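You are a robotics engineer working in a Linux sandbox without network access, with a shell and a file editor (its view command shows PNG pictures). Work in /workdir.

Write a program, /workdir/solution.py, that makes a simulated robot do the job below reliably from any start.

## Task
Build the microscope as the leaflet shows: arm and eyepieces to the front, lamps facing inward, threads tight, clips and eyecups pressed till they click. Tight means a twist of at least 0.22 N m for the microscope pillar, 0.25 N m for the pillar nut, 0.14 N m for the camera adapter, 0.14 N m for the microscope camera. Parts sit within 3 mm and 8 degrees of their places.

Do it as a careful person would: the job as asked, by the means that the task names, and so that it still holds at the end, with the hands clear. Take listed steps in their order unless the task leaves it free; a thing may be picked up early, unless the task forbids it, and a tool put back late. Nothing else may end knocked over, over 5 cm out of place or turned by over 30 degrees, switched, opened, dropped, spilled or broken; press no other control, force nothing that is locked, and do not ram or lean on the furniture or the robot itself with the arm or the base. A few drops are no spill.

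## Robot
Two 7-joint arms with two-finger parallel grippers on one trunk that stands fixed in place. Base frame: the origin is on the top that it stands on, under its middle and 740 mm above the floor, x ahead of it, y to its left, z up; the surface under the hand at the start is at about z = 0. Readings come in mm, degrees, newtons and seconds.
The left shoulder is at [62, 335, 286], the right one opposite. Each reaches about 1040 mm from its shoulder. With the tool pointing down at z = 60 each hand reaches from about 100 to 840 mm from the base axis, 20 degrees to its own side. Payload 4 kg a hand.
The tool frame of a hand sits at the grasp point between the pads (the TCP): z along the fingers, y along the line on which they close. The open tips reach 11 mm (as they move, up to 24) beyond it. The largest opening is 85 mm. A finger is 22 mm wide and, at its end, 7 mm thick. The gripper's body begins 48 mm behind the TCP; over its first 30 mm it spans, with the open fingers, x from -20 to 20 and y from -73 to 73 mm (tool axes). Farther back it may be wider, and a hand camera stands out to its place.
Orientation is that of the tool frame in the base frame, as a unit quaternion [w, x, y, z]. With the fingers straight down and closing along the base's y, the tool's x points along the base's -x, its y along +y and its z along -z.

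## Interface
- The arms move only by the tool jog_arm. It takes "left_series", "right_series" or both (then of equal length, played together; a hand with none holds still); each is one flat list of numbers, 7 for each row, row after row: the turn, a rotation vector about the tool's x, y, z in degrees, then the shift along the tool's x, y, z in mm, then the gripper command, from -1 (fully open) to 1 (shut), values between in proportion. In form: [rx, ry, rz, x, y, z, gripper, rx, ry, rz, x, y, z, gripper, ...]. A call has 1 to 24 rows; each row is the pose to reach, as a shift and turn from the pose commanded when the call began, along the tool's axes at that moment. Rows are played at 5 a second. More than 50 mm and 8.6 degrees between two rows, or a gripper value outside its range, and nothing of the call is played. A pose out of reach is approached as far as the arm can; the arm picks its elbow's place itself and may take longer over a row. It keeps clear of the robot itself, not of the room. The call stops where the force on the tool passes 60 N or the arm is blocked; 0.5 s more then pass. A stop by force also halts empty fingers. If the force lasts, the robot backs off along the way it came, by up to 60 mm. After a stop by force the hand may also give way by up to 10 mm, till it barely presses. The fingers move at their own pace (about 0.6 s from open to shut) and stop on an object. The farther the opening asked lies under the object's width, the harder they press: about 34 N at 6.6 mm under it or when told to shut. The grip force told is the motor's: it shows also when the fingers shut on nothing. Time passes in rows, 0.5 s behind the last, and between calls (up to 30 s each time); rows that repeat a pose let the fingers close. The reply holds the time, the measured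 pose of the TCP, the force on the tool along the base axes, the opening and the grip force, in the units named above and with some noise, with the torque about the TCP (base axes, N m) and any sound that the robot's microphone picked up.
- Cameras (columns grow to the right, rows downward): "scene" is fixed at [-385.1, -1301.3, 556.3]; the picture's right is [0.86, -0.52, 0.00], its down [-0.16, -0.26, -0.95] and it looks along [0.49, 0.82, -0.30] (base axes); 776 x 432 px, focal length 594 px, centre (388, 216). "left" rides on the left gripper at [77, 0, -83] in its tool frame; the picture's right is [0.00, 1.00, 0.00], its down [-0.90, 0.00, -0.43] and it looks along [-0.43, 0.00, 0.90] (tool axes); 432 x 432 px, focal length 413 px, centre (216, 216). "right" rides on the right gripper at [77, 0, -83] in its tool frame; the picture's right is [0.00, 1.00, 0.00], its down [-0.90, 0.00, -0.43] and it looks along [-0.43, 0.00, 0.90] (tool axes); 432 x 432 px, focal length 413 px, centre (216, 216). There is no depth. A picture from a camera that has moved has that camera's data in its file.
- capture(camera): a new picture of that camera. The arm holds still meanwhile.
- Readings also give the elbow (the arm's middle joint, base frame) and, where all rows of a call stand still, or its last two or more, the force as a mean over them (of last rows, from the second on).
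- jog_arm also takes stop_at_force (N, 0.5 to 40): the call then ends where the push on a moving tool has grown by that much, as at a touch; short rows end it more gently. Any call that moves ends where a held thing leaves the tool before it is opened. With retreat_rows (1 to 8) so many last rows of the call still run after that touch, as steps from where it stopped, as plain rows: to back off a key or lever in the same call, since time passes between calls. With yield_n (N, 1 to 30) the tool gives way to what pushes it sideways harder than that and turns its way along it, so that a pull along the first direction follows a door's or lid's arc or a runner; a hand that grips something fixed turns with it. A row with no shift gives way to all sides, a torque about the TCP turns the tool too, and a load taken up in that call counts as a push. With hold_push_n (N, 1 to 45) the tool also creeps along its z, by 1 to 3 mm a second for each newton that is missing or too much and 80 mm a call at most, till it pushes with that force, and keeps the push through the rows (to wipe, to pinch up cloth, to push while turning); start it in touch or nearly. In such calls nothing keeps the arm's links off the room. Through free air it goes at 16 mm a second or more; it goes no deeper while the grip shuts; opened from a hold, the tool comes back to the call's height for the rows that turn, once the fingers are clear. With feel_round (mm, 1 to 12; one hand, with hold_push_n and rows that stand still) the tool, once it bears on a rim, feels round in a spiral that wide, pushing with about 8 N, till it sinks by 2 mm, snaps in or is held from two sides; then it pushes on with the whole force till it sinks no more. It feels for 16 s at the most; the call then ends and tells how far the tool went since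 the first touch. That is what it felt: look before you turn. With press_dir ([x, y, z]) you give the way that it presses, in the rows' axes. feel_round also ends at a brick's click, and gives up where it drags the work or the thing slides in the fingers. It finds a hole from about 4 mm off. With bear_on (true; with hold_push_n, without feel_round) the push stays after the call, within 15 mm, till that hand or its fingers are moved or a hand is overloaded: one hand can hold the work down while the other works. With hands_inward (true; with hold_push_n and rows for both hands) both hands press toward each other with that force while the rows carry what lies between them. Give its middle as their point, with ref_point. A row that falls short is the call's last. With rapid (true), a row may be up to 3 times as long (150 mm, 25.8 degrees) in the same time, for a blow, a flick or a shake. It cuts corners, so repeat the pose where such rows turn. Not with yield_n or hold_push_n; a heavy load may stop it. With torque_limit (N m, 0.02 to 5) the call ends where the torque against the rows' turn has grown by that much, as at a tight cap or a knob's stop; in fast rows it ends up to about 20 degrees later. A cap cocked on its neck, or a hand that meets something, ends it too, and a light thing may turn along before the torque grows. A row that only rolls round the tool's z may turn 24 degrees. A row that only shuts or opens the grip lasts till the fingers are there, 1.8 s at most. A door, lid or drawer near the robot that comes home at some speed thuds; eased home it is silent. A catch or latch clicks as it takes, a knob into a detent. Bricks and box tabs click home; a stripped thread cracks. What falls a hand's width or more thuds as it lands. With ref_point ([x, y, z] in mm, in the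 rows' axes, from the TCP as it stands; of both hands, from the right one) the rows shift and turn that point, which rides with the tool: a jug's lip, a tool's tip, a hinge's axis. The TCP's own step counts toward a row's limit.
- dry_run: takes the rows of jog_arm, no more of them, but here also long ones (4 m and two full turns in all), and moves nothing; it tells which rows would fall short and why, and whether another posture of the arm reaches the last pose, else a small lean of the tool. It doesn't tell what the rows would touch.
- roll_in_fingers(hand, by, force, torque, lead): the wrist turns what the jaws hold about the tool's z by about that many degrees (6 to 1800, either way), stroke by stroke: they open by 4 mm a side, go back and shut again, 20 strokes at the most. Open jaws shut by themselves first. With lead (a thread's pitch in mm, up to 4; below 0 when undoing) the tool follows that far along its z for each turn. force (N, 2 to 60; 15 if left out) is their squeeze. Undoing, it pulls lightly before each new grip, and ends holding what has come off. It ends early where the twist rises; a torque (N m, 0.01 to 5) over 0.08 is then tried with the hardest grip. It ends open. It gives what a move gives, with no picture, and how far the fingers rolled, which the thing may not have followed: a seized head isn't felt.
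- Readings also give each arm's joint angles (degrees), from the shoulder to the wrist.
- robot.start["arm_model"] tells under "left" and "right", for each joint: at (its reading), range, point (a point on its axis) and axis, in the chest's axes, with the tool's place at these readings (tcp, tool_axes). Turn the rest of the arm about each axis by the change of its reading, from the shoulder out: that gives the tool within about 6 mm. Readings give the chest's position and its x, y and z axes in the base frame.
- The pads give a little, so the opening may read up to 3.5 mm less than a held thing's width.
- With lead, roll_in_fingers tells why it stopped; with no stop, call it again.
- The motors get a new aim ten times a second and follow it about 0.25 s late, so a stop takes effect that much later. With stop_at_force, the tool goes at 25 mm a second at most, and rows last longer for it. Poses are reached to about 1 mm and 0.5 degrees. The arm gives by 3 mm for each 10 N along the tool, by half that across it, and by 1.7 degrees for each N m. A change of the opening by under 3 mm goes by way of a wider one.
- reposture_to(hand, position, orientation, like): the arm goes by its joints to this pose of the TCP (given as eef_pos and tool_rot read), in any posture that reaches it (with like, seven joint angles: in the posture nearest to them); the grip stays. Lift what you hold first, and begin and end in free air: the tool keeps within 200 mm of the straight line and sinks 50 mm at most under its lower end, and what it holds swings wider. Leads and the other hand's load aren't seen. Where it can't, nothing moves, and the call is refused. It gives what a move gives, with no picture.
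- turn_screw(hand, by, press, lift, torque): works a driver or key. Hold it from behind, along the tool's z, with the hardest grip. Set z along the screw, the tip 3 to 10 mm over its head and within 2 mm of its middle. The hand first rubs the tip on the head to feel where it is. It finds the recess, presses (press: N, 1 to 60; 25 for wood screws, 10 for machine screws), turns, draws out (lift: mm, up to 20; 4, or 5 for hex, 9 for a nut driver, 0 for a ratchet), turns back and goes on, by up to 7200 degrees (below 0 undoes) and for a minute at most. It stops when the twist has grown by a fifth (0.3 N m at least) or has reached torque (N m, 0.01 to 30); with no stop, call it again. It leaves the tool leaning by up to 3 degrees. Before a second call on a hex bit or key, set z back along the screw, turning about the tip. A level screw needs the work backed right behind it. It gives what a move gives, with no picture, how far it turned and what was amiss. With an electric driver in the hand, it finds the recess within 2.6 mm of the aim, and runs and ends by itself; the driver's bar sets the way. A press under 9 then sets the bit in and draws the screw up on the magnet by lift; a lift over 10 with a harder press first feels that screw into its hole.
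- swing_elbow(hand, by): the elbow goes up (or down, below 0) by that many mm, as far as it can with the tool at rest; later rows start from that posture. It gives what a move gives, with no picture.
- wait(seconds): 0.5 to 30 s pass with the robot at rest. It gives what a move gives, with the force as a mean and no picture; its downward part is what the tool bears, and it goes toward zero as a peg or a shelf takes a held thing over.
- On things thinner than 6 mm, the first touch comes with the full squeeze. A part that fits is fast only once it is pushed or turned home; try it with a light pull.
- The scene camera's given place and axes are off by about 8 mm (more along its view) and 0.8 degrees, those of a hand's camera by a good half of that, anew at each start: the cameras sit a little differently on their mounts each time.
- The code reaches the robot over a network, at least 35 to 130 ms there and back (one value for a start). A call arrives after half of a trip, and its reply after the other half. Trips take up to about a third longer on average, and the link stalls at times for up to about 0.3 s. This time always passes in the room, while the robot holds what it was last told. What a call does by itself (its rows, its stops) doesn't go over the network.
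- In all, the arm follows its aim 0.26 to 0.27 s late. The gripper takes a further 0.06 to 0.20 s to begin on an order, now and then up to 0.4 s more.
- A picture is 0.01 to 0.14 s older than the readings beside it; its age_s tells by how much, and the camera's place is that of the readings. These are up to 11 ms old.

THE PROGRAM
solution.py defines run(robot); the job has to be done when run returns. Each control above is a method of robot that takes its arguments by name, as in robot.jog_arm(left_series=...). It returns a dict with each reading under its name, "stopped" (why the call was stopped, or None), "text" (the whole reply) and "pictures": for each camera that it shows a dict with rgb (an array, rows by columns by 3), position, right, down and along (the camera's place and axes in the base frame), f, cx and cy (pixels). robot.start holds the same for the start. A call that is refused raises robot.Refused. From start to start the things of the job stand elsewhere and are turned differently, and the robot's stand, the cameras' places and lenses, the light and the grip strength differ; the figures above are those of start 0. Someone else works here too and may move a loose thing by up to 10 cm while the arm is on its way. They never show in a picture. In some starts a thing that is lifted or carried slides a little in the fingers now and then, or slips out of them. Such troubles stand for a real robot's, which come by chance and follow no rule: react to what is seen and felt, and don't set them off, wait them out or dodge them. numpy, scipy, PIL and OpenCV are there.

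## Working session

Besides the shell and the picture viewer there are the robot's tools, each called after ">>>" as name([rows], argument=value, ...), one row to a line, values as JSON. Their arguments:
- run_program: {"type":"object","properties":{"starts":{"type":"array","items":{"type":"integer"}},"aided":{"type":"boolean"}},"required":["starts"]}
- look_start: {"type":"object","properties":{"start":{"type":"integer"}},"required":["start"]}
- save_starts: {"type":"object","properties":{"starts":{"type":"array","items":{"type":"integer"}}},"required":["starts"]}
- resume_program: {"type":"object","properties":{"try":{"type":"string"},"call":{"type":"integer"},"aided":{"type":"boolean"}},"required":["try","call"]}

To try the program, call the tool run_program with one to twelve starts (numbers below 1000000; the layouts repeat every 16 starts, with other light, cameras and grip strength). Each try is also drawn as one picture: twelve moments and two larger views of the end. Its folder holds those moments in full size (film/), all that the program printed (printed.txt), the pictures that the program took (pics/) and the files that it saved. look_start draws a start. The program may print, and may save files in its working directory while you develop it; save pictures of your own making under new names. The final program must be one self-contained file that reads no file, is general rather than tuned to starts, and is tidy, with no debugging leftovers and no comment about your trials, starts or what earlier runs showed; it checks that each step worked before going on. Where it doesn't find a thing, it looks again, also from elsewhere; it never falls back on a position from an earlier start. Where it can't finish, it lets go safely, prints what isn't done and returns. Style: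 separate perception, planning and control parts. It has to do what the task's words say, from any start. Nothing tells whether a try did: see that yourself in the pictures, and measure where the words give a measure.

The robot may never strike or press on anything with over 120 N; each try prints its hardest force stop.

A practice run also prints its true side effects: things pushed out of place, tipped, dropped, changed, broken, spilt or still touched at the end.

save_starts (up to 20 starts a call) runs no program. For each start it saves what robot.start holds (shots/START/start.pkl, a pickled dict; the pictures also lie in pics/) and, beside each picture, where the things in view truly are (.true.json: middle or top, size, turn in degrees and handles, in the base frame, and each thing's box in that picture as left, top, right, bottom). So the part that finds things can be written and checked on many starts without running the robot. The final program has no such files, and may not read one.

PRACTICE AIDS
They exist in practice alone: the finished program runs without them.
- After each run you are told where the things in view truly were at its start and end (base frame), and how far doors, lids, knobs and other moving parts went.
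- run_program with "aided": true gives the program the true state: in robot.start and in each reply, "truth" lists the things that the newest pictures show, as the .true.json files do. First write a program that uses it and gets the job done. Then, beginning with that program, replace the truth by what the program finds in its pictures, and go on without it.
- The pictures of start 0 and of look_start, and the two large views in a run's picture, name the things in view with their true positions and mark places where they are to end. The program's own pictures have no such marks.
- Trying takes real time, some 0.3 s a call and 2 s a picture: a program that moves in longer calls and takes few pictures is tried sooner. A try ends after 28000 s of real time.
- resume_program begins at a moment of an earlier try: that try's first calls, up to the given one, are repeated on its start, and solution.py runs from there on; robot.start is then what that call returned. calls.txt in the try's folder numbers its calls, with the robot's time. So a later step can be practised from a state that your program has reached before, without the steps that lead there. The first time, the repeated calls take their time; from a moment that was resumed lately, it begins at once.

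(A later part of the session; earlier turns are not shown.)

```bash
cd /workdir; cat src/60_control.py src/62_crew.py
```

```text
# ======================================================================
# Control
# ======================================================================

class Trouble(Exception):
    """Something didn't go as planned."""


class OutOfReach(Trouble):
    """No hand can get at a part."""


def paced(poses, stride, swing):
    """Poses along a path, one for each row, that start and end gently."""
    costs = [max(distance / stride, angle / swing) for distance, angle in map(gap, poses, poses[1:])]
    marks = np.r_[0, np.cumsum(costs)] + 1e-9 * np.arange(len(poses))
    count = int(np.ceil(marks[-1] + (1.2 if marks[-1] > 1 else 0)))
    paces = np.minimum(np.minimum(np.arange(count), np.arange(count)[::-1]) * 0.6 + 0.4, 1)
    places = np.interp(np.cumsum(paces) / paces.sum() * marks[-1], marks, np.arange(len(poses)))
    return [between(poses[i], poses[i + 1], place - i) for place in places for i in [min(int(place), len(poses) - 2)]]


class Hand:
    """An arm with its gripper and its camera."""

    STIFFNESS = 6.7     # N for each mm across the tool

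    def __init__(self, robot, readings, side):
        self.robot, self.readings, self.side = robot, readings, side
        self.linkage = Linkage(robot.start, side)
        self.mount = inverse(self.pose) @ View(robot.start['pictures'][side], side).told
        self.mount_error = np.eye(4)
        self.command = -1.0
        self.heard = ''

    def read(self, name):
        return np.array(self.readings[f'{self.side}_{name}'], float)

    @property
    def pose(self):
        return make_pose(Rotation.from_quat(np.roll(self.read('tool_rot'), -1)).as_matrix(), self.read('eef_pos'))

    @property
    def width(self):
        return float(self.read('width'))

    @property
    def roll(self):
        return self.read('joint angles')[6] * self.linkage.signs[6]

    def call(self, control, **arguments):
        reply = getattr(self.robot, control)(**arguments)
        self.readings.update(reply)
        self.heard += str(reply.get('sound') or reply.get('heard') or '')
        return reply

    def series(self, moves):
        """The rows for some moves, with turns that go on past half a turn."""
        values, last = [], np.zeros(3)
        for move in moves:
            offset, rotation = np.split(to_twist(move), 2)
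            last = min(rotation, rotation - 360 * unit(rotation), key=lambda vector: np.linalg.norm(vector - last))
            values += [*last, *offset, self.command]
        return {f'{self.side}_series': [float(value) for value in values]}

    def play(self, poses, **options):
        """Plays a row for each pose; returns why the rows were stopped, or None."""
        origin = self.pose
        for first in range(0, len(poses), 23):
            chunk = poses[first:first + 23]
            stopped = self.call('jog_arm', **self.series(inverse(origin) @ chunk), **options)['stopped']
            if stopped:
                return stopped
            origin = chunk[-1]
        return None

    def reaches(self, poses):
        """Whether the arm could go through some poses."""
        try:
            return 'fall short' not in self.robot.dry_run(**self.series(inverse(self.pose) @ poses))['text']
        except self.robot.Refused:
            return False

    def follow(self, poses, stride=46.0, **options):
        return self.play(paced(poses, stride, 8.0), **options)

    def glide(self, goal, stride=46.0, **options):
        return self.follow([self.pose, goal], stride, **options)

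    def slide(self, vector, stride=46.0, **options):
        """Moves by a vector given in the base frame."""
        return self.glide(shift(*vector) @ self.pose, stride, **options)

    def twist(self, centre, degrees, pace, **options):
        """Turns clockwise about the upright line through a point."""
        shares = np.linspace(0, 1, int(np.ceil(abs(degrees) / pace)) + 1)[1:]
        return self.play([shift(*centre[:2]) @ turn('z', -degrees * share) @ shift(*-centre[:2]) @ self.pose
                          for share in shares], **options)

    def press(self, direction, force):
        self.play([self.pose] * 4, hold_push_n=force, press_dir=(direction @ self.pose[:3, :3]).tolist())

    def rest(self):
        """Waits a moment, and returns the mean force on the tool."""
        self.call('wait', seconds=0.5)
        return self.read('mean force')

    def torque_about(self, centre):
        """The mean torque on the tool about the upright line through a point."""
        return np.mean([np.cross(self.pose[:3, 3] - centre, self.rest())[2] / 1000 + self.read('torque')[2] for _ in range(3)])

    def settle(self, goal, tolerance=0.4):
        """Trims the pose till it is at the goal."""
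        self.rest()
        for _ in range(4):
            distance, angle = gap(self.pose, goal)
            if distance < tolerance and angle < 0.3:
                break
            self.glide(goal)

    def aim_fingers(self, width):
        """Sets the opening that the fingers take during the next move."""
        self.command = float(np.clip(1 - width / 42.5, -1, 1))

    def set_opening(self, width):
        self.aim_fingers(width)
        self.play([self.pose] * 2)
        for _ in range(4):
            before = self.width
            self.rest()
            if abs(self.width - before) < 0.7:
                break

    def look(self):
        for _ in range(4):
            before = self.pose
            self.rest()
            if gap(before, self.pose)[0] < 0.5:
                break
        picture = self.robot.capture(camera=self.side)['pictures'][self.side]
        fingers = Body(Mesh([block(*box, DARK) for box in finger_boxes(self.width)]), self.pose)
        return View(picture, self.side, self.mount_error, [fingers])

    def reposture(self, goal):
        rotation = np.roll(Rotation.from_matrix(goal[:3, :3]).as_quat(), 1)
        self.call('reposture_to', hand=self.side, position=goal[:3, 3].tolist(), orientation=rotation.tolist(),
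                  like=(self.linkage.joints(goal) * self.linkage.signs).tolist())

    def raise_elbow(self):
        """Brings the elbow back up if it has swung aside."""
        joints = self.linkage.joints(self.pose)
        if np.linalg.norm(self.read('elbow') - self.linkage.elbow(joints)) > 60:
            self.call('swing_elbow', hand=self.side, by=300)


class Crew:
    """Both arms at the desk.  One moves and looks while the other waits out of its way."""

    PARKS = {'left': (35, 330, 400, 0, 0, 0), 'right': (-80, 400, 380, 0, 0, 0)}

    # For the parts that show their places well: how far they may have shifted and turned,
    # and how many pixels of their outline it takes to tell.
    PLAY = {'base': (1.2, 0.4, 150), 'clip': (0.7, 6, 80), 'arm': (1.2, 2, 500), 'zoom': (1.0, 0, 250), 'head': (1.2, 6, 500)}

    def __init__(self, robot):
        readings, self.refusal = dict(robot.start), robot.Refused
        self.hands = {side: Hand(robot, readings, side) for side in self.PARKS}
        self.parks = {side: hand.linkage.pose(self.PARKS[side]) for side, hand in self.hands.items()}
        self.desk = Desk([hand.linkage.shoulder for hand in self.hands.values()])
        self.planner = Planner({side: hand.linkage for side, hand in self.hands.items()},
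                               {side: hand.mount for side, hand in self.hands.items()})

    def other(self, hand):
        return self.hands['left' if hand.side == 'right' else 'right']

    def forget_sounds(self):
        for hand in self.hands.values():
            hand.heard = ''

    def has_heard(self, *sounds):
        return any(sound in hand.heard for sound in sounds for hand in self.hands.values())

    def room(self, side, without=(), clutter=True, slack=0.0):
        """What an arm must keep clear of."""
        other = self.other(self.hands[side])
        return Room([arm_cloud(other.linkage, self.parks[other.side]), self.desk.back_wall(),
                     self.desk.clutter[:None if clutter else 0], *(body.cloud for body in self.desk.things(without))], slack)

    def rooms(self, without=(), clutter=True, slack=0.0):
        return {side: self.room(side, without, clutter, slack) for side in self.hands}

    def stops(self, part, wish, keep_off=()):
        """Stations on free places at which a part may be put down, as near to a wish as may be."""
        stations = []
        for side in STEADY_SIDES[part.kind]:
            rest = part.mesh.toppled(np.array(side, float))
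            rest = shift(*-apply(rest, part.mesh.middle)[:2]) @ rest
            radius = np.linalg.norm(apply(rest, part.mesh.cloud)[:, :2], axis=1).max()
            period, fee = (SYMMETRY[part.kind], 2.5) if rest[2, 2] > 0.999 else (360, 4.0 if SYMMETRY[part.kind] else 5.5)
            stations += [Station(shift(*place) @ turn('z', yaw) @ rest, 40 * UP, fee=fee + rank / 20)
                         for rank, place in enumerate(self.desk.places_near(wish, radius, keep_off))
                         for yaw in range(0, period, 45) or (0,)]
        return stations

    def route(self, hand, start, goal, boxes, without=()):
        """The poses of a clear way for a hand, or None."""
        routers = (Router(hand.linkage, self.room(hand.side, without, clutter), boxes, start, goal) for clutter in (True, False))
        return next(filter(None, (router.find() for router in routers)), None)

    def travel(self, hand, goal, load=None):
        """Takes a hand, with the bounds of its load, to a pose, over the things in between."""
        if goal is not self.parks[hand.side]:
            self.park(self.other(hand))
        boxes = hand_boxes(85) if load is None else np.vstack([hand_boxes(hand.width), load])
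        for _ in range(2):
            route = self.route(hand, hand.pose, goal, boxes)
            if route is None:
                raise Trouble('there is no clear way for the arm')
            stopped = hand.follow(route)
            if stopped:
                raise Trouble(f'the {hand.side} arm was stopped: {stopped}')
            hand.raise_elbow()
            distance, angle = gap(hand.pose, goal)
            if distance < 8 and angle < 4:
                return
            log('short', hand.side, distance, angle, hand.read('joint angles'), hand.readings['text'][-300:])  #DEV
        self.planner.shunned.append((hand.side, goal @ shift(z=STAND_OFF), 3.0))
        raise Trouble(f'the {hand.side} arm fell short of its goal')

    def park(self, hand):
        if gap(hand.pose, self.parks[hand.side])[0] > 20:
            self.travel(hand, self.parks[hand.side])

    def get_ready(self):
        """Brings both arms to their waiting places with the elbows up, and notes how hard they grip."""
        for hand in self.hands.values():
            hand.slide((390 - hand.pose[2, 3]) * UP)
        forces = []
        for side in ('right', 'left'):
            hand = self.hands[side]
            try:
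                hand.reposture(self.parks[side])
            except hand.robot.Refused:
                self.park(hand)
            hand.set_opening(0)
            forces.append(float(hand.read('finger_force')))
            hand.aim_fingers(85)
        self.planner.strength = min(forces)
        log('strength', forces)  #DEV

    def look_at(self, target, distance, slant, roll, sides=None):
        """A view of a target in a list, which is empty if no arm can take it."""
        target = np.array(target, float)
        options = [(*self.planner.viewpoint(side, self.room(side), target, distance, slant, roll), side)
                   for side in sides or self.hands]
        cost, pose, side = min(options, key=lambda option: option[0])
        if cost > 3.5:
            log('no viewpoint', target, distance, slant, roll, cost)  #DEV
            return []
        self.hands[side].aim_fingers(85)
        try:
            self.travel(self.hands[side], pose)
        except Trouble as trouble:
            print(f'A look is left out: {trouble}.')
            return []
        return [self.hands[side].look()]

    def survey(self, offset=0):
        """Views of the whole desk, row by row, and of its front edge."""
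        views = []
        for side, rows, edge in (('left', (290, 100, -90), [(50, -150)]),
                                 ('right', (-850, -660, -470, -280), [(50, 150), (0, -560)])):
            for number, y in enumerate(rows):
                way = 1 if number % 2 else -1
                for x, slant, roll in [(130, 22, -45), (330, 10, 0), (530, 0, 45)][::-way]:
                    views += self.look_at((x + offset / 3, y - offset, 0), 470, slant, roll * way, [side])
            for x, y in edge:
                views += self.look_at((x, y + offset / 3, 0), 470, 0, offset / 2, [side])
        return views

    def calibrate(self, views):
        errors = calibrate(views, {side: hand.mount_error for side, hand in self.hands.items()})
        for side, hand in self.hands.items():
            hand.mount_error = errors[side]
            log('mount', side, to_twist(errors[side]))  #DEV

    def take_stock(self):
        """Finds the parts, and finds from close looks at the bare desk how the cameras sit."""
        views = self.survey()
        self.calibrate(views)
        self.desk.take_stock(views)
        log_parts(self.desk, views)  #DEV
        if self.desk.missing():
            views += self.survey(offset=80)
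            self.calibrate(views)
            self.desk.take_stock(views)
            log_parts(self.desk, views)  #DEV
        for side in ('right', 'left'):
            for place in self.bare_places(side)[:4]:
                close = [view for roll in (-70, 0, 70) for view in self.look_at(place, 190, 25.5, roll, [side])]
                views += close
                if len(close) == 3:
                    break
        self.calibrate(views)
        if 'base' not in self.desk.built:
            raise Trouble('the base is not to be seen')
        self.locate('base', views_of(self.desk.built['base'], views, count=8), loose=True)

    def bare_places(self, side):
        """Free places of the desk, first those that an arm reaches with ease."""
        shoulder = self.hands[side].linkage.shoulder
        places = [np.r_[place, 0] for radius in (90, 60) for place in sorted(
            self.desk.free_places(radius), key=lambda place: abs(np.linalg.norm(place - shoulder[:2]) - 450))]
        room = self.room(side)
        return list(itertools.islice((place for place in places if all(
            self.planner.viewpoint(side, room, place, 190, 25.5, roll)[0] < 1 for roll in (-70, 0, 70))), 4))

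    def look_round(self, target, distance, rolls=(-70, 0, 70)):
        """Views of a target from several sides."""
        views = [view for roll in rolls for view in self.look_at(target, distance, 20, roll)]
        if len(views) < 2:
            views += [view for roll in rolls for view in self.look_at(target, distance + 110, 10, roll)]
        return views

    def locate(self, name, views, loose=False):
        """Corrects the place of a built part from views, by way of the nearest part that shows it well.
        A loose look allows for more."""
        desk = self.desk
        while desk.built[name].kind not in self.PLAY:
            name = STEP_OF[name].onto
        part, others = desk.built[name], [other for other in desk.built.values() if other is not desk.built[name]]
        play, turning, length = self.PLAY[part.kind]
        spread = [play, play, 0, 0, 0, turning]
        yaws = (0, -2.5 * turning, 2.5 * turning) if loose else (0,)
        fits = [fit_pose(Body(LANDMARKS[part.kind], part.pose @ turn('z', yaw)), views, spread, others, part.pose)
                for yaw in yaws if views]
        fit = max(fits, key=lambda fit: fit.support, default=Fit(part.pose, 0, 0))
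        log('locate', name, to_twist(inverse(part.pose) @ fit.pose), fit.support, round(fit.length), keep=views and (Body(LANDMARKS[part.kind], fit.pose), *views))  #DEV
        if fit.length > length and fit.support > 0.33:
            desk.move_built(name, fit.pose)
        elif fit.length > length and name == 'base' and fit_pose(part, views, spread, others).support < 0.33:
            desk.base_in_doubt = True
            raise Trouble('the base is not where it was')

    def find_base(self):
        """Looks for the base, and for what is built on it, round where it was."""
        desk, base = self.desk, self.desk.built['base']
        views = self.look_round(base.middle, 480)
        known = desk.things(desk.built.values())
        volume = Volume(views, base.middle[:2] - 260, base.middle[:2] + 260, known)
        guesses = [base.pose, *(pose for _, pose in volume.candidates('base', np.eye(4), True, 8))]
        fits = [fit_pose(Body(base.mesh, pose), views, [3, 3, 0, 0, 0, 2], known) for pose in guesses]
        best = max(fits, key=lambda fit: fit.support - gap(fit.pose, base.pose)[1] / 1000)
        log('find base', to_twist(inverse(base.pose) @ best.pose), best.support)  #DEV
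        if best.support > 0.35:
            desk.move_built('base', best.pose)
        desk.base_in_doubt = False
        self.locate('base', views, loose=True)
        top = list(desk.built)[-1]
        self.locate(top, self.look_round(desk.built[top].middle, 280, (-45, 45)), loose=True)

    def find_in_guide(self, step, seat):
        """A part that was lost near its seat and is in the guide there, or None."""
        desk = self.desk
        if not desk.lost or np.linalg.norm(desk.lost[-1][:2] - seat[:2, 3]) > 130:
            return None
        views = self.look_round(apply(seat, MESHES[step.kind].middle), 200 + MESHES[step.kind].radius)
        heights = np.arange(0, min(step.mouth, 24) + 1, 2.0)
        yaws = range(-30, 31, 15) if step.kind in ('clip', 'arm', 'head', 'camera') else (0,)
        part = max((examine(step.kind, seat @ shift(z=z) @ turn('z', yaw), views, desk.things(), 0.3)
                    for z in heights for yaw in yaws), key=lambda part: part.quality)
        offset = to_twist(inverse(seat) @ part.pose)
        log('in guide', offset, part.quality, keep=views and (part, *views))  #DEV
        if part.quality < Desk.LIKELY or np.linalg.norm(offset[:2]) > 4:
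            return None
        desk.parts.append(part)
        desk.lost.pop()
        return part

    def find_missing(self):
        """Looks for the missing parts: round where they were last, then all over the desk."""
        desk = self.desk
        while desk.lost:
            place = desk.lost.pop()
            if desk.missing():
                views = self.look_round(place * [1, 1, 0], 430)
                desk.review(views)
                desk.search_near(views, place, 220)
                log_parts(desk, views)  #DEV
        if desk.missing():
            views = self.survey(offset=40)
            desk.review(views)
            desk.take_stock(views)
            desk.lost.clear()
            log_parts(desk, views)  #DEV

    def inspect(self, part):
        """Takes a close look at a part that lies askew or was poorly seen, and finds it anew."""
        views = self.look_round(part.middle, 200 + part.mesh.radius)
        if len(views) > 1:
            self.desk.forget(part)
            self.desk.search_near(views, part.middle, 40 + part.mesh.radius)
            log_parts(self.desk, views, part.kind)  #DEV
            if self.desk.missing()[part.kind]:
                self.desk.mistakes.append(part)
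                raise Trouble(f'the {part.kind} is not where it seemed to be')
            self.desk.lost.pop()
            part = [other for other in self.desk.parts if other.kind == part.kind][-1]
        return part
```

```bash
cd /workdir; cat src/64_fitter.py
```

```text
@dataclass
class Hold:
    """A part in a hand: the grasp, the part's pose in the tool frame, and how the hand's camera shows it."""
    hand: Hand
    part: Part
    grasp: Grasp
    opening: float
    load: np.ndarray
    imprint: Imprint = None
    entered: bool = False

    @property
    def body(self):
        return Body(self.part.mesh, self.hand.pose @ self.load)

    @property
    def empty(self):
        return self.hand.width < 2.5

    def tool_for(self, pose):
        return pose @ inverse(self.load)

    def height_over(self, goal):
        return (inverse(goal) @ self.body.pose)[2, 3]


class Carrier:
    """Takes parts, carries them and puts them down."""

    SLOW, BRISK = 1.2, 5.0      # mm for each row, where a touch is and isn't expected

    def __init__(self, crew):
        self.crew, self.desk, self.planner = crew, crew.desk, crew.planner
        self.hold = None
        self.tare = np.zeros(3)

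    def failing_berth(self, transfer):
        """The berth of a transfer to which there is no route that the arm can follow, if there is one."""
        hand, start, end = self.crew.hands[transfer.side], transfer.start, transfer.end
        self.crew.park(self.crew.other(hand))
        part, poses = start.station.part, []
        loaded = np.vstack([hand_boxes(start.grasp.grip.width), load_box(part.mesh, inverse(start.grasp.pose))])
        legs = [(start, hand.pose, start.tool @ shift(z=-STAND_OFF), hand_boxes(85), ()),
                (end, shift(*start.station.way) @ start.tool, shift(*end.station.way) @ end.tool, loaded, [part])]
        for berth, *leg in legs[:1 if start.station is end.station else 2]:
            route = self.crew.route(hand, *leg)
            poses += [*spaced(route, 10), berth.tool] if route else []
            if not route or not hand.reaches(poses):
                log('not reached', transfer.side, berth is start, berth.grasp.tilt, berth.grasp.azimuth, route and hand.robot.last_text)  #DEV
                return berth
        return None

    def workable(self, plan, rooms):
        """The best transfer of a plan that the arm can follow, or None."""
        for _ in range(10):
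            transfer = plan(rooms)
            failing = transfer and self.failing_berth(transfer)
            if not failing:
                log_plan(transfer)  #DEV
                return transfer
            self.planner.shunned.append((transfer.side, failing.tool, np.inf))
        return None

    def choose(self, plan, part):
        """A transfer by a plan for a part, or None.  Loose parts that are in the way are moved first."""
        for _ in range(3):
            transfer = self.workable(plan, self.crew.rooms([part]))
            if transfer or not self.make_room(plan, part):
                break
        for slack in (0.0, 1.0, 2.0):
            transfer = transfer or self.workable(plan, self.crew.rooms([part], clutter=False, slack=slack))
        return transfer

    def make_room(self, plan, part):
        """Moves a loose part that hinders a plan to a free place; returns whether it could."""
        others = [other for other in self.desk.loose() if other is not part]
        ideal = plan(self.crew.rooms([part, *others]))
        if ideal is None:
            return False
        berths = ideal.start, ideal.end
        gaps = {other: min(berth.distance_from(other) for berth in berths) for other in others}
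        for other in sorted((other for other in others if gaps[other] < 8), key=gaps.get):
            stops = self.crew.stops(other, other.middle, [apply(berth.tool, [0, 0, z]) for berth in berths for z in (0, -150)])
            transfer = self.workable(partial(self.planner.transfer, other.kind, station_of(other), [], stops),
                                     self.crew.rooms([other]))
            if transfer:
                self.take(transfer)
                self.put_down(transfer.goal)
                return True
        return False

    def plan_for(self, part, guides):
        """The plan that brings a part to the first of some guides.  The others may serve as stops."""
        between_both = [330, np.clip((part.middle[1] + guides[0].pose[1, 3]) / 2, -250, 100)]
        stops = self.crew.stops(part, between_both) + guides[1:]
        return partial(self.planner.transfer, part.kind, station_of(part), stops, guides[:1])

    def easiest(self, kind, guides):
        """The loose part of a kind that is brought to its guide most easily."""
        def effort(part):
            transfer = self.plan_for(part, guides)(self.crew.rooms([part]))
            return transfer.cost if transfer else np.inf

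        parts = [part for part in self.desk.loose() if part.kind == kind]
        if not parts:
            raise Trouble(f'the {kind} is not to be seen')
        return min(parts, key=effort) if len(parts) > 1 else parts[0]

    def fetch(self, kind, guides):
        """Takes a loose part of a kind so that it can be brought to one of the guides; returns that transfer."""
        part = self.easiest(kind, guides)
        for _ in range(5):
            if part.lean > 8 or part.quality < Desk.LIKELY:
                part = self.crew.inspect(part)
            transfer = self.choose(self.plan_for(part, guides), part)
            if transfer is None:
                part.quality = 0
                raise Trouble(f'no hand can bring the {kind} to its place')
            self.take(transfer)
            if transfer.end.station in guides:
                self.hold.opening = transfer.end.opening
                return transfer
            self.put_down(transfer.goal)
        raise Trouble(f'the {kind} could not be handed on')

    def approach(self, transfer):
        """Brings the open hand before the part that it is to take; returns a view from there."""
        hand = self.crew.hands[transfer.side]
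        hand.aim_fingers(85)
        self.crew.travel(hand, transfer.start.tool @ shift(z=-STAND_OFF))
        return hand.look()

    def take(self, transfer):
        """Looks at a part once more, grips it and lifts it."""
        station, part = transfer.start.station, transfer.start.station.part
        view = self.approach(transfer)
        self.desk.review([view], part)
        log('seen', part.kind, to_twist(inverse(station.pose) @ part.pose), part.quality, keep=(part, view))  #DEV
        if self.desk.lost or gap(station.pose, part.pose)[0] > 5:
            raise Trouble('a part has been moved')
        self.grip(transfer)
        self.note_load()
        if self.hold.hand.slide(station.way, self.BRISK, stop_at_force=WEIGHTS[part.kind] + 7) and not self.hold.empty:
            self.desk.held = None
            raise Trouble(f'the {part.kind} did not come up freely')
        self.require_hold()

    def grip(self, transfer):
        """Comes in from the stand-off, ready to stop at a touch, and shuts the fingers on the part."""
        hand, grasp, part = self.crew.hands[transfer.side], transfer.start.grasp, transfer.start.station.part
        tool = part.pose @ grasp.pose
        before = tool @ shift(z=max(apply(inverse(grasp.pose), part.mesh.cloud)[:, 2].min(), -40) - 29)
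        hand.aim_fingers(transfer.start.opening)
        self.hold = Hold(hand, part, grasp, transfer.start.opening, inverse(grasp.pose))
        hand.glide(before, 20)
        hand.settle(before, 0.8)
        self.tare = hand.read('mean force')
        if not hand.glide(tool, self.BRISK, stop_at_force=6):
            hand.settle(tool)
        elif gap(hand.pose, tool)[0] > 3:
            raise Trouble(f'the fingers met something on the way to the {part.kind}')
        self.ease_off(1.5)
        hand.set_opening(0)
        log('grip', hand.width, hand.read('finger_force'), hand.read('mean force'), to_twist(inverse(tool) @ hand.pose))  #DEV
        if abs(hand.width - grasp.grip.width) > 4:
            raise Trouble(f'the fingers missed the {part.kind}')
        centred = to_twist(inverse(hand.pose) @ tool) * [1, 0, 1, 0, 1, 0]
        self.hold.load = from_twist(centred) @ inverse(grasp.pose)

    def note_load(self):
        """Notes that the gripped part goes with the hand from now on, and how it shows there."""
        hold = self.hold
        view = hold.hand.look()
        self.desk.held = hold.part
        hold.imprint = Imprint(hold.body, view, hold.hand.pose, hold.grasp.contact, near(self.desk.things(), hold.part, 50))
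        log('in hand', to_twist(inverse(hold.load) @ hold.imprint.load), hold.imprint.support, keep=(Body(hold.part.mesh, hold.hand.pose @ hold.imprint.load), view))  #DEV

    def require_hold(self):
        if self.hold.empty:
            raise Trouble(f'the {self.hold.part.kind} has slipped out of the fingers')

    def check_hold(self):
        """Looks whether the part has slid in the fingers, and notes its new place there; returns the view."""
        hold = self.hold
        view, tool, before = hold.hand.look(), hold.hand.pose, hold.imprint
        self.require_hold()
        others = near(self.desk.things(), hold.body, 50)
        share = before.share(view, tool, others)
        log('hold', share, hold.hand.width, keep=(hold.body, view))  #DEV
        if share < 0.3:
            hold.imprint = before.after_slide(view, tool, others)
            distance, angle = gap(*(imprint.load @ shift(*hold.grasp.contact) for imprint in (before, hold.imprint)))
            hold.load = hold.imprint.load @ inverse(before.load) @ hold.load
            log('slid', to_twist(inverse(before.load) @ hold.imprint.load), before.support, hold.imprint.support, keep=(hold.body, view))  #DEV
            print(f'The {hold.part.kind} has slid in the fingers by {distance:.0f} mm and {angle:.0f} degrees.')
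            if angle > 12 or hold.imprint.support < min(0.42, 0.85 * before.support):
                raise Trouble(f'the {hold.part.kind} sits badly in the fingers')
        view.own_parts.append(hold.body)
        return view

    def carry(self, pose):
        """Brings the held part to a pose, and returns a view from there."""
        hold = self.hold
        inject_drop(self, pose)  #DEV
        self.crew.travel(hold.hand, hold.tool_for(pose), load_box(hold.part.mesh, hold.load))
        return self.check_hold()

    def hover(self, pose):
        """Brings the held part exactly to a pose nearby; returns whether it got there without a touch."""
        hand, tool = self.hold.hand, self.hold.tool_for(pose)
        free = not hand.glide(tool, self.BRISK, stop_at_force=5)
        if free:
            hand.settle(tool)
            self.tare = hand.read('mean force')
        self.require_hold()
        return free

    def ease_off(self, push):
        """Draws back along the fingers as far as they press harder than a push."""
        hand = self.hold.hand
        excess = (hand.rest() - self.tare) @ -hand.pose[:3, 2] - push
        if excess > 0.7:
            hand.glide(hand.pose @ shift(z=-0.3 * excess))

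    def let_go(self):
        """Eases off, opens the fingers and draws back; returns a view from there."""
        hand = self.hold.hand
        self.ease_off(WEIGHTS[self.hold.part.kind] + 1.5)
        hand.set_opening(max(self.hold.opening, hand.width))
        self.hold = self.desk.held = None
        hand.glide(hand.pose @ shift(z=-STAND_OFF), 20)
        hand.set_opening(85)
        return hand.look()

    def put_down(self, pose):
        """Lays the held part on the desk."""
        hold = self.hold
        self.carry(shift(z=35) @ pose)
        if self.hover(shift(z=5) @ pose):
            hold.hand.slide(-12 * UP, self.SLOW, stop_at_force=2.5)
        hold.part.pose, hold.opening = pose, hold.grasp.opening()
        view = self.let_go()
        if hold.part.plumb:
            self.desk.review([view], hold.part)
        if hold.part not in self.desk.parts:
            raise Trouble(f'the {hold.part.kind} has not stayed where it was put')

    def set_aside(self):
        """Lets the held part down on a free place till it touches, however it may sit in the fingers."""
        hold, hand = self.hold, self.hold.hand
        hand.slide(25 * unit(UP - hand.pose[:3, 2]), self.BRISK, stop_at_force=10)
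        here = Station(hand.pose @ inverse(hold.grasp.pose), UP)
        transfer = self.planner.transfer(hold.part.kind, here, [], self.crew.stops(hold.part, hold.body.middle),
                                         self.crew.rooms(), held=(hand.side, hold.grasp))
        if transfer is None:
            raise Trouble(f'there is no free place for the {hold.part.kind}')
        load = load_box(hold.part.mesh, hold.load) + [-10, 10]
        height = 25 - min(apply(transfer.end.tool @ hold.load, hold.part.mesh.cloud)[:, 2].min(), 0)
        self.crew.travel(hand, shift(z=height) @ transfer.end.tool, load)
        self.tare = hand.rest()
        hand.slide(-(height + 8) * UP, 2 * self.SLOW, stop_at_force=3)
        hold.part.pose, hold.opening = hold.body.pose, hold.grasp.opening()
        self.desk.forget(hold.part)
        self.let_go()

    def free_hand(self):
        """Ends a hold that a trouble has left.  A part that was carried has to be found anew."""
        hold = self.hold
        if hold is None:
            return
        hold.hand.rest()
        if self.desk.held is None:
            self.planner.shunned.append((hold.hand.side, hold.part.pose @ hold.grasp.pose, 1.5))
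            hold.part.quality = 0
            self.let_go()
        elif hold.empty or hold.entered:
            hold.part.pose = hold.body.pose
            self.desk.forget(hold.part)
            self.let_go()
        else:
            self.set_aside()


def spaced(poses, count):
    return [poses[i] for i in np.unique(np.linspace(0, len(poses) - 1, count).astype(int))]


def ring(radius, count):
    return [(radius * np.cos(angle), radius * np.sin(angle)) for angle in np.arange(count) * 2 * np.pi / count]


class Fitter(Carrier):
    """Sets parts in their places: by feel, with a click, or on a thread."""

    # Where to feel for an opening, round by round, with a new look before each round.
    PROBES = [[(0, 0)], [(0, 0), *ring(1.1, 6)], [(0, 0), *ring(2.2, 12)], [(0, 0), *ring(3.3, 16)]]

    @staticmethod
    def gentleness(goal):
        """A push at a slant turns the head, so it has to be lighter."""
        return 1.0 if goal[2, 2] > 0.9 else 0.6

    def lower(self, goal, height, stride):
        """Lowers the held part along the goal's axis to a height over it; returns whether it met something."""
        hold, share = self.hold, self.gentleness(goal)
        met = hold.hand.slide(goal[:3, 2] * (height - hold.height_over(goal)), stride * share, stop_at_force=3.5 * share)
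        self.require_hold()
        log('  lower', height, bool(met), to_twist(inverse(goal) @ hold.body.pose), hold.hand.heard)  #DEV
        return bool(met)

    def lift(self, goal, height):
        self.hold.hand.slide(goal[:3, 2] * (height - self.hold.height_over(goal)), self.BRISK, stop_at_force=15)
        self.require_hold()

    def give_way(self, goal):
        """Moves along with what pushes the held part sideways; returns whether there was such a push."""
        hand, axis = self.hold.hand, goal[:3, 2]
        force = hand.rest() - self.tare
        sideways = force - axis * (force @ axis)
        log('  force', force @ goal[:3, :3], 'at', to_twist(inverse(goal) @ self.hold.body.pose), hand.heard)  #DEV
        if np.linalg.norm(sideways) < 1.8 * self.gentleness(goal):
            return False
        hand.slide(sideways / hand.STIFFNESS + 0.2 * unit(sideways))
        return True

    def enter(self, goal, step, offsets):
        """Feels for the opening at some offsets from the goal's axis; returns whether the held part is in it."""
        hold, highest = self.hold, step.mouth
        if not self.hover(goal @ shift(z=step.depth + 3)) or (step.lead and self.lower(goal, step.mouth + 3, self.BRISK)):
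            return False
        for offset in offsets:
            if not self.hover(goal @ shift(*offset, step.mouth + 3)):
                break
            for _ in range(3):
                met = self.lower(goal, max(step.mouth - 5, step.rest - 2.5), self.SLOW)
                highest = max(highest, hold.height_over(goal))
                inside = highest - min(2.5, 0.55 * (step.mouth - step.rest))
                if not met or hold.height_over(goal) < inside:
                    hold.entered = True
                    return True
                hold.hand.press(-goal[:3, 2], 5 * self.gentleness(goal))
                if not self.give_way(goal) and hold.height_over(goal) > inside:
                    break
            self.lift(goal, step.mouth + 3)
        return False

    def seat(self, goal, rest):
        """Lowers the held part down its guide till it bears at a height over the goal."""
        hold, jams = self.hold, 0
        while jams < 9:
            self.give_way(goal)
            height = hold.height_over(goal)
            if height < rest - 6:
                break
            near_seat = height < rest + 6
            if self.lower(goal, *((min(height, rest) - 3, self.SLOW) if near_seat else (max(height - 45, rest + 4), self.BRISK))):
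                hold.hand.press(-goal[:3, 2], (4 + jams) * self.gentleness(goal))
                if not self.give_way(goal) and hold.height_over(goal) < rest + 2.5:
                    return
                jams += 1
                if jams % 3 == 2:
                    self.check_hold()
        raise Trouble(f'the {hold.part.kind} does not come to its seat')

    def click(self, goal):
        """Presses the held part ever harder till it clicks.  If nothing is heard, a light pull tells if it is fast."""
        hand = self.hold.hand
        for force in (4, 6, 8, 10, 12, 15, 18):
            if self.crew.has_heard('snap', 'click'):
                return
            hand.press(-goal[:3, 2], force)
            self.give_way(goal)
        if not self.crew.has_heard('snap', 'click'):
            self.ease_off(0)
            fast = hand.slide(2.5 * goal[:3, 2], 0.4, stop_at_force=2)
            hand.press(-goal[:3, 2], 8)
            if not fast:
                raise Trouble(f'the {self.hold.part.kind} does not click')

    def follow_push(self, centre):
        """Shifts the noted centre of a thread toward where the part pushes the hand."""
        centre[:2] += 0.5 * (self.hold.hand.rest() - self.tare)[:2] / self.hold.hand.STIFFNESS

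    def regrip(self, centre, back):
        """Opens the fingers, turns back about a thread, and grips the part anew where it stands at a centre."""
        hold, hand = self.hold, self.hold.hand
        self.ease_off(0)
        hand.set_opening(85 if SYMMETRY[hold.part.kind] else hold.opening)
        if back:
            hand.twist(centre, -back, 12)
        hold.load = inverse(hold.grasp.pose)
        hand.settle(shift(*centre) @ turn('z', heading(hold.body.pose[:3, 0])) @ hold.grasp.pose)
        self.tare = hand.rest()
        hand.set_opening(0)
        self.require_hold()
        self.follow_push(centre)

    def tighten(self, centre, torque, push=0):
        """Turns on in small steps till the twist has reached a torque or grows no more; returns the twist reached."""
        hand, twists = self.hold.hand, [0.0]
        while len(twists) < 18 and twists[-1] < torque:
            self.give_way(np.eye(4))
            hand.twist(centre, np.clip(10 * (torque - twists[-1]), 1, 2.5), 0.7, **({'hold_push_n': push} if push else {}))
            first = hand.read('torque')[2]  #DEV
            twists.append(hand.torque_about(centre))
            log('  tighten', twists[-1], first, hand.read('mean force'), heading(hand.pose[:3, 0]), hand.pose[:3, 3] - centre, hand.heard)  #DEV
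            if len(twists) > 7 and max(twists[-4:]) < max(twists[:-4]) + 0.012:
                break
        return max(twists)

    def screw(self, goal, thread):
        """Runs the held part down its thread, slowly where that may end, and tightens it; returns the twist reached."""
        hand, centre = self.hold.hand, self.hold.body.pose[:3, 3]
        height = self.hold.height_over(goal)
        turns, height = (int(thread.start / thread.pitch), thread.start) if height > thread.start - 2.5 else (0, height)
        turned = 0.0
        while turned < 360 * (thread.start / thread.pitch + 2.5):
            before, room, free = hand.pose, max(90 - hand.roll, 8), 360 * turns - 70 - turned
            stopped = hand.twist(centre, *((min(room, free), 8) if free > 15 else (room, 3)), torque_limit=0.1,
                                 hold_push_n=thread.push)
            turned += wrap(heading(before[:3, 0]) - heading(hand.pose[:3, 0]) - 90) + 90
            log('  stroke', round(turned), bool(stopped), self.hold.height_over(goal), hand.read('ft_force'), hand.read('torque'), hand.pose[:2, 3] - centre[:2], hand.heard)  #DEV
            self.follow_push(centre)
            centre[2] = goal[2, 3] + max(height - turned / 360 * thread.pitch, 0)
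            if stopped or hand.roll > 60:
                self.regrip(centre, 90 * round((hand.roll + (0 if stopped else 90)) / 90))
            if stopped:
                reached = self.tighten(centre, thread.wanted, thread.last_push)
                if 0.08 < reached < thread.needed + 0.03:
                    self.regrip(centre, 90 * round(hand.roll / 90))
                    reached = max(reached, self.tighten(centre, thread.wanted, thread.last_push))
                if reached > 0.08:
                    return reached
                turned += 20
        raise Trouble(f'the {self.hold.part.kind} does not get tight')
```

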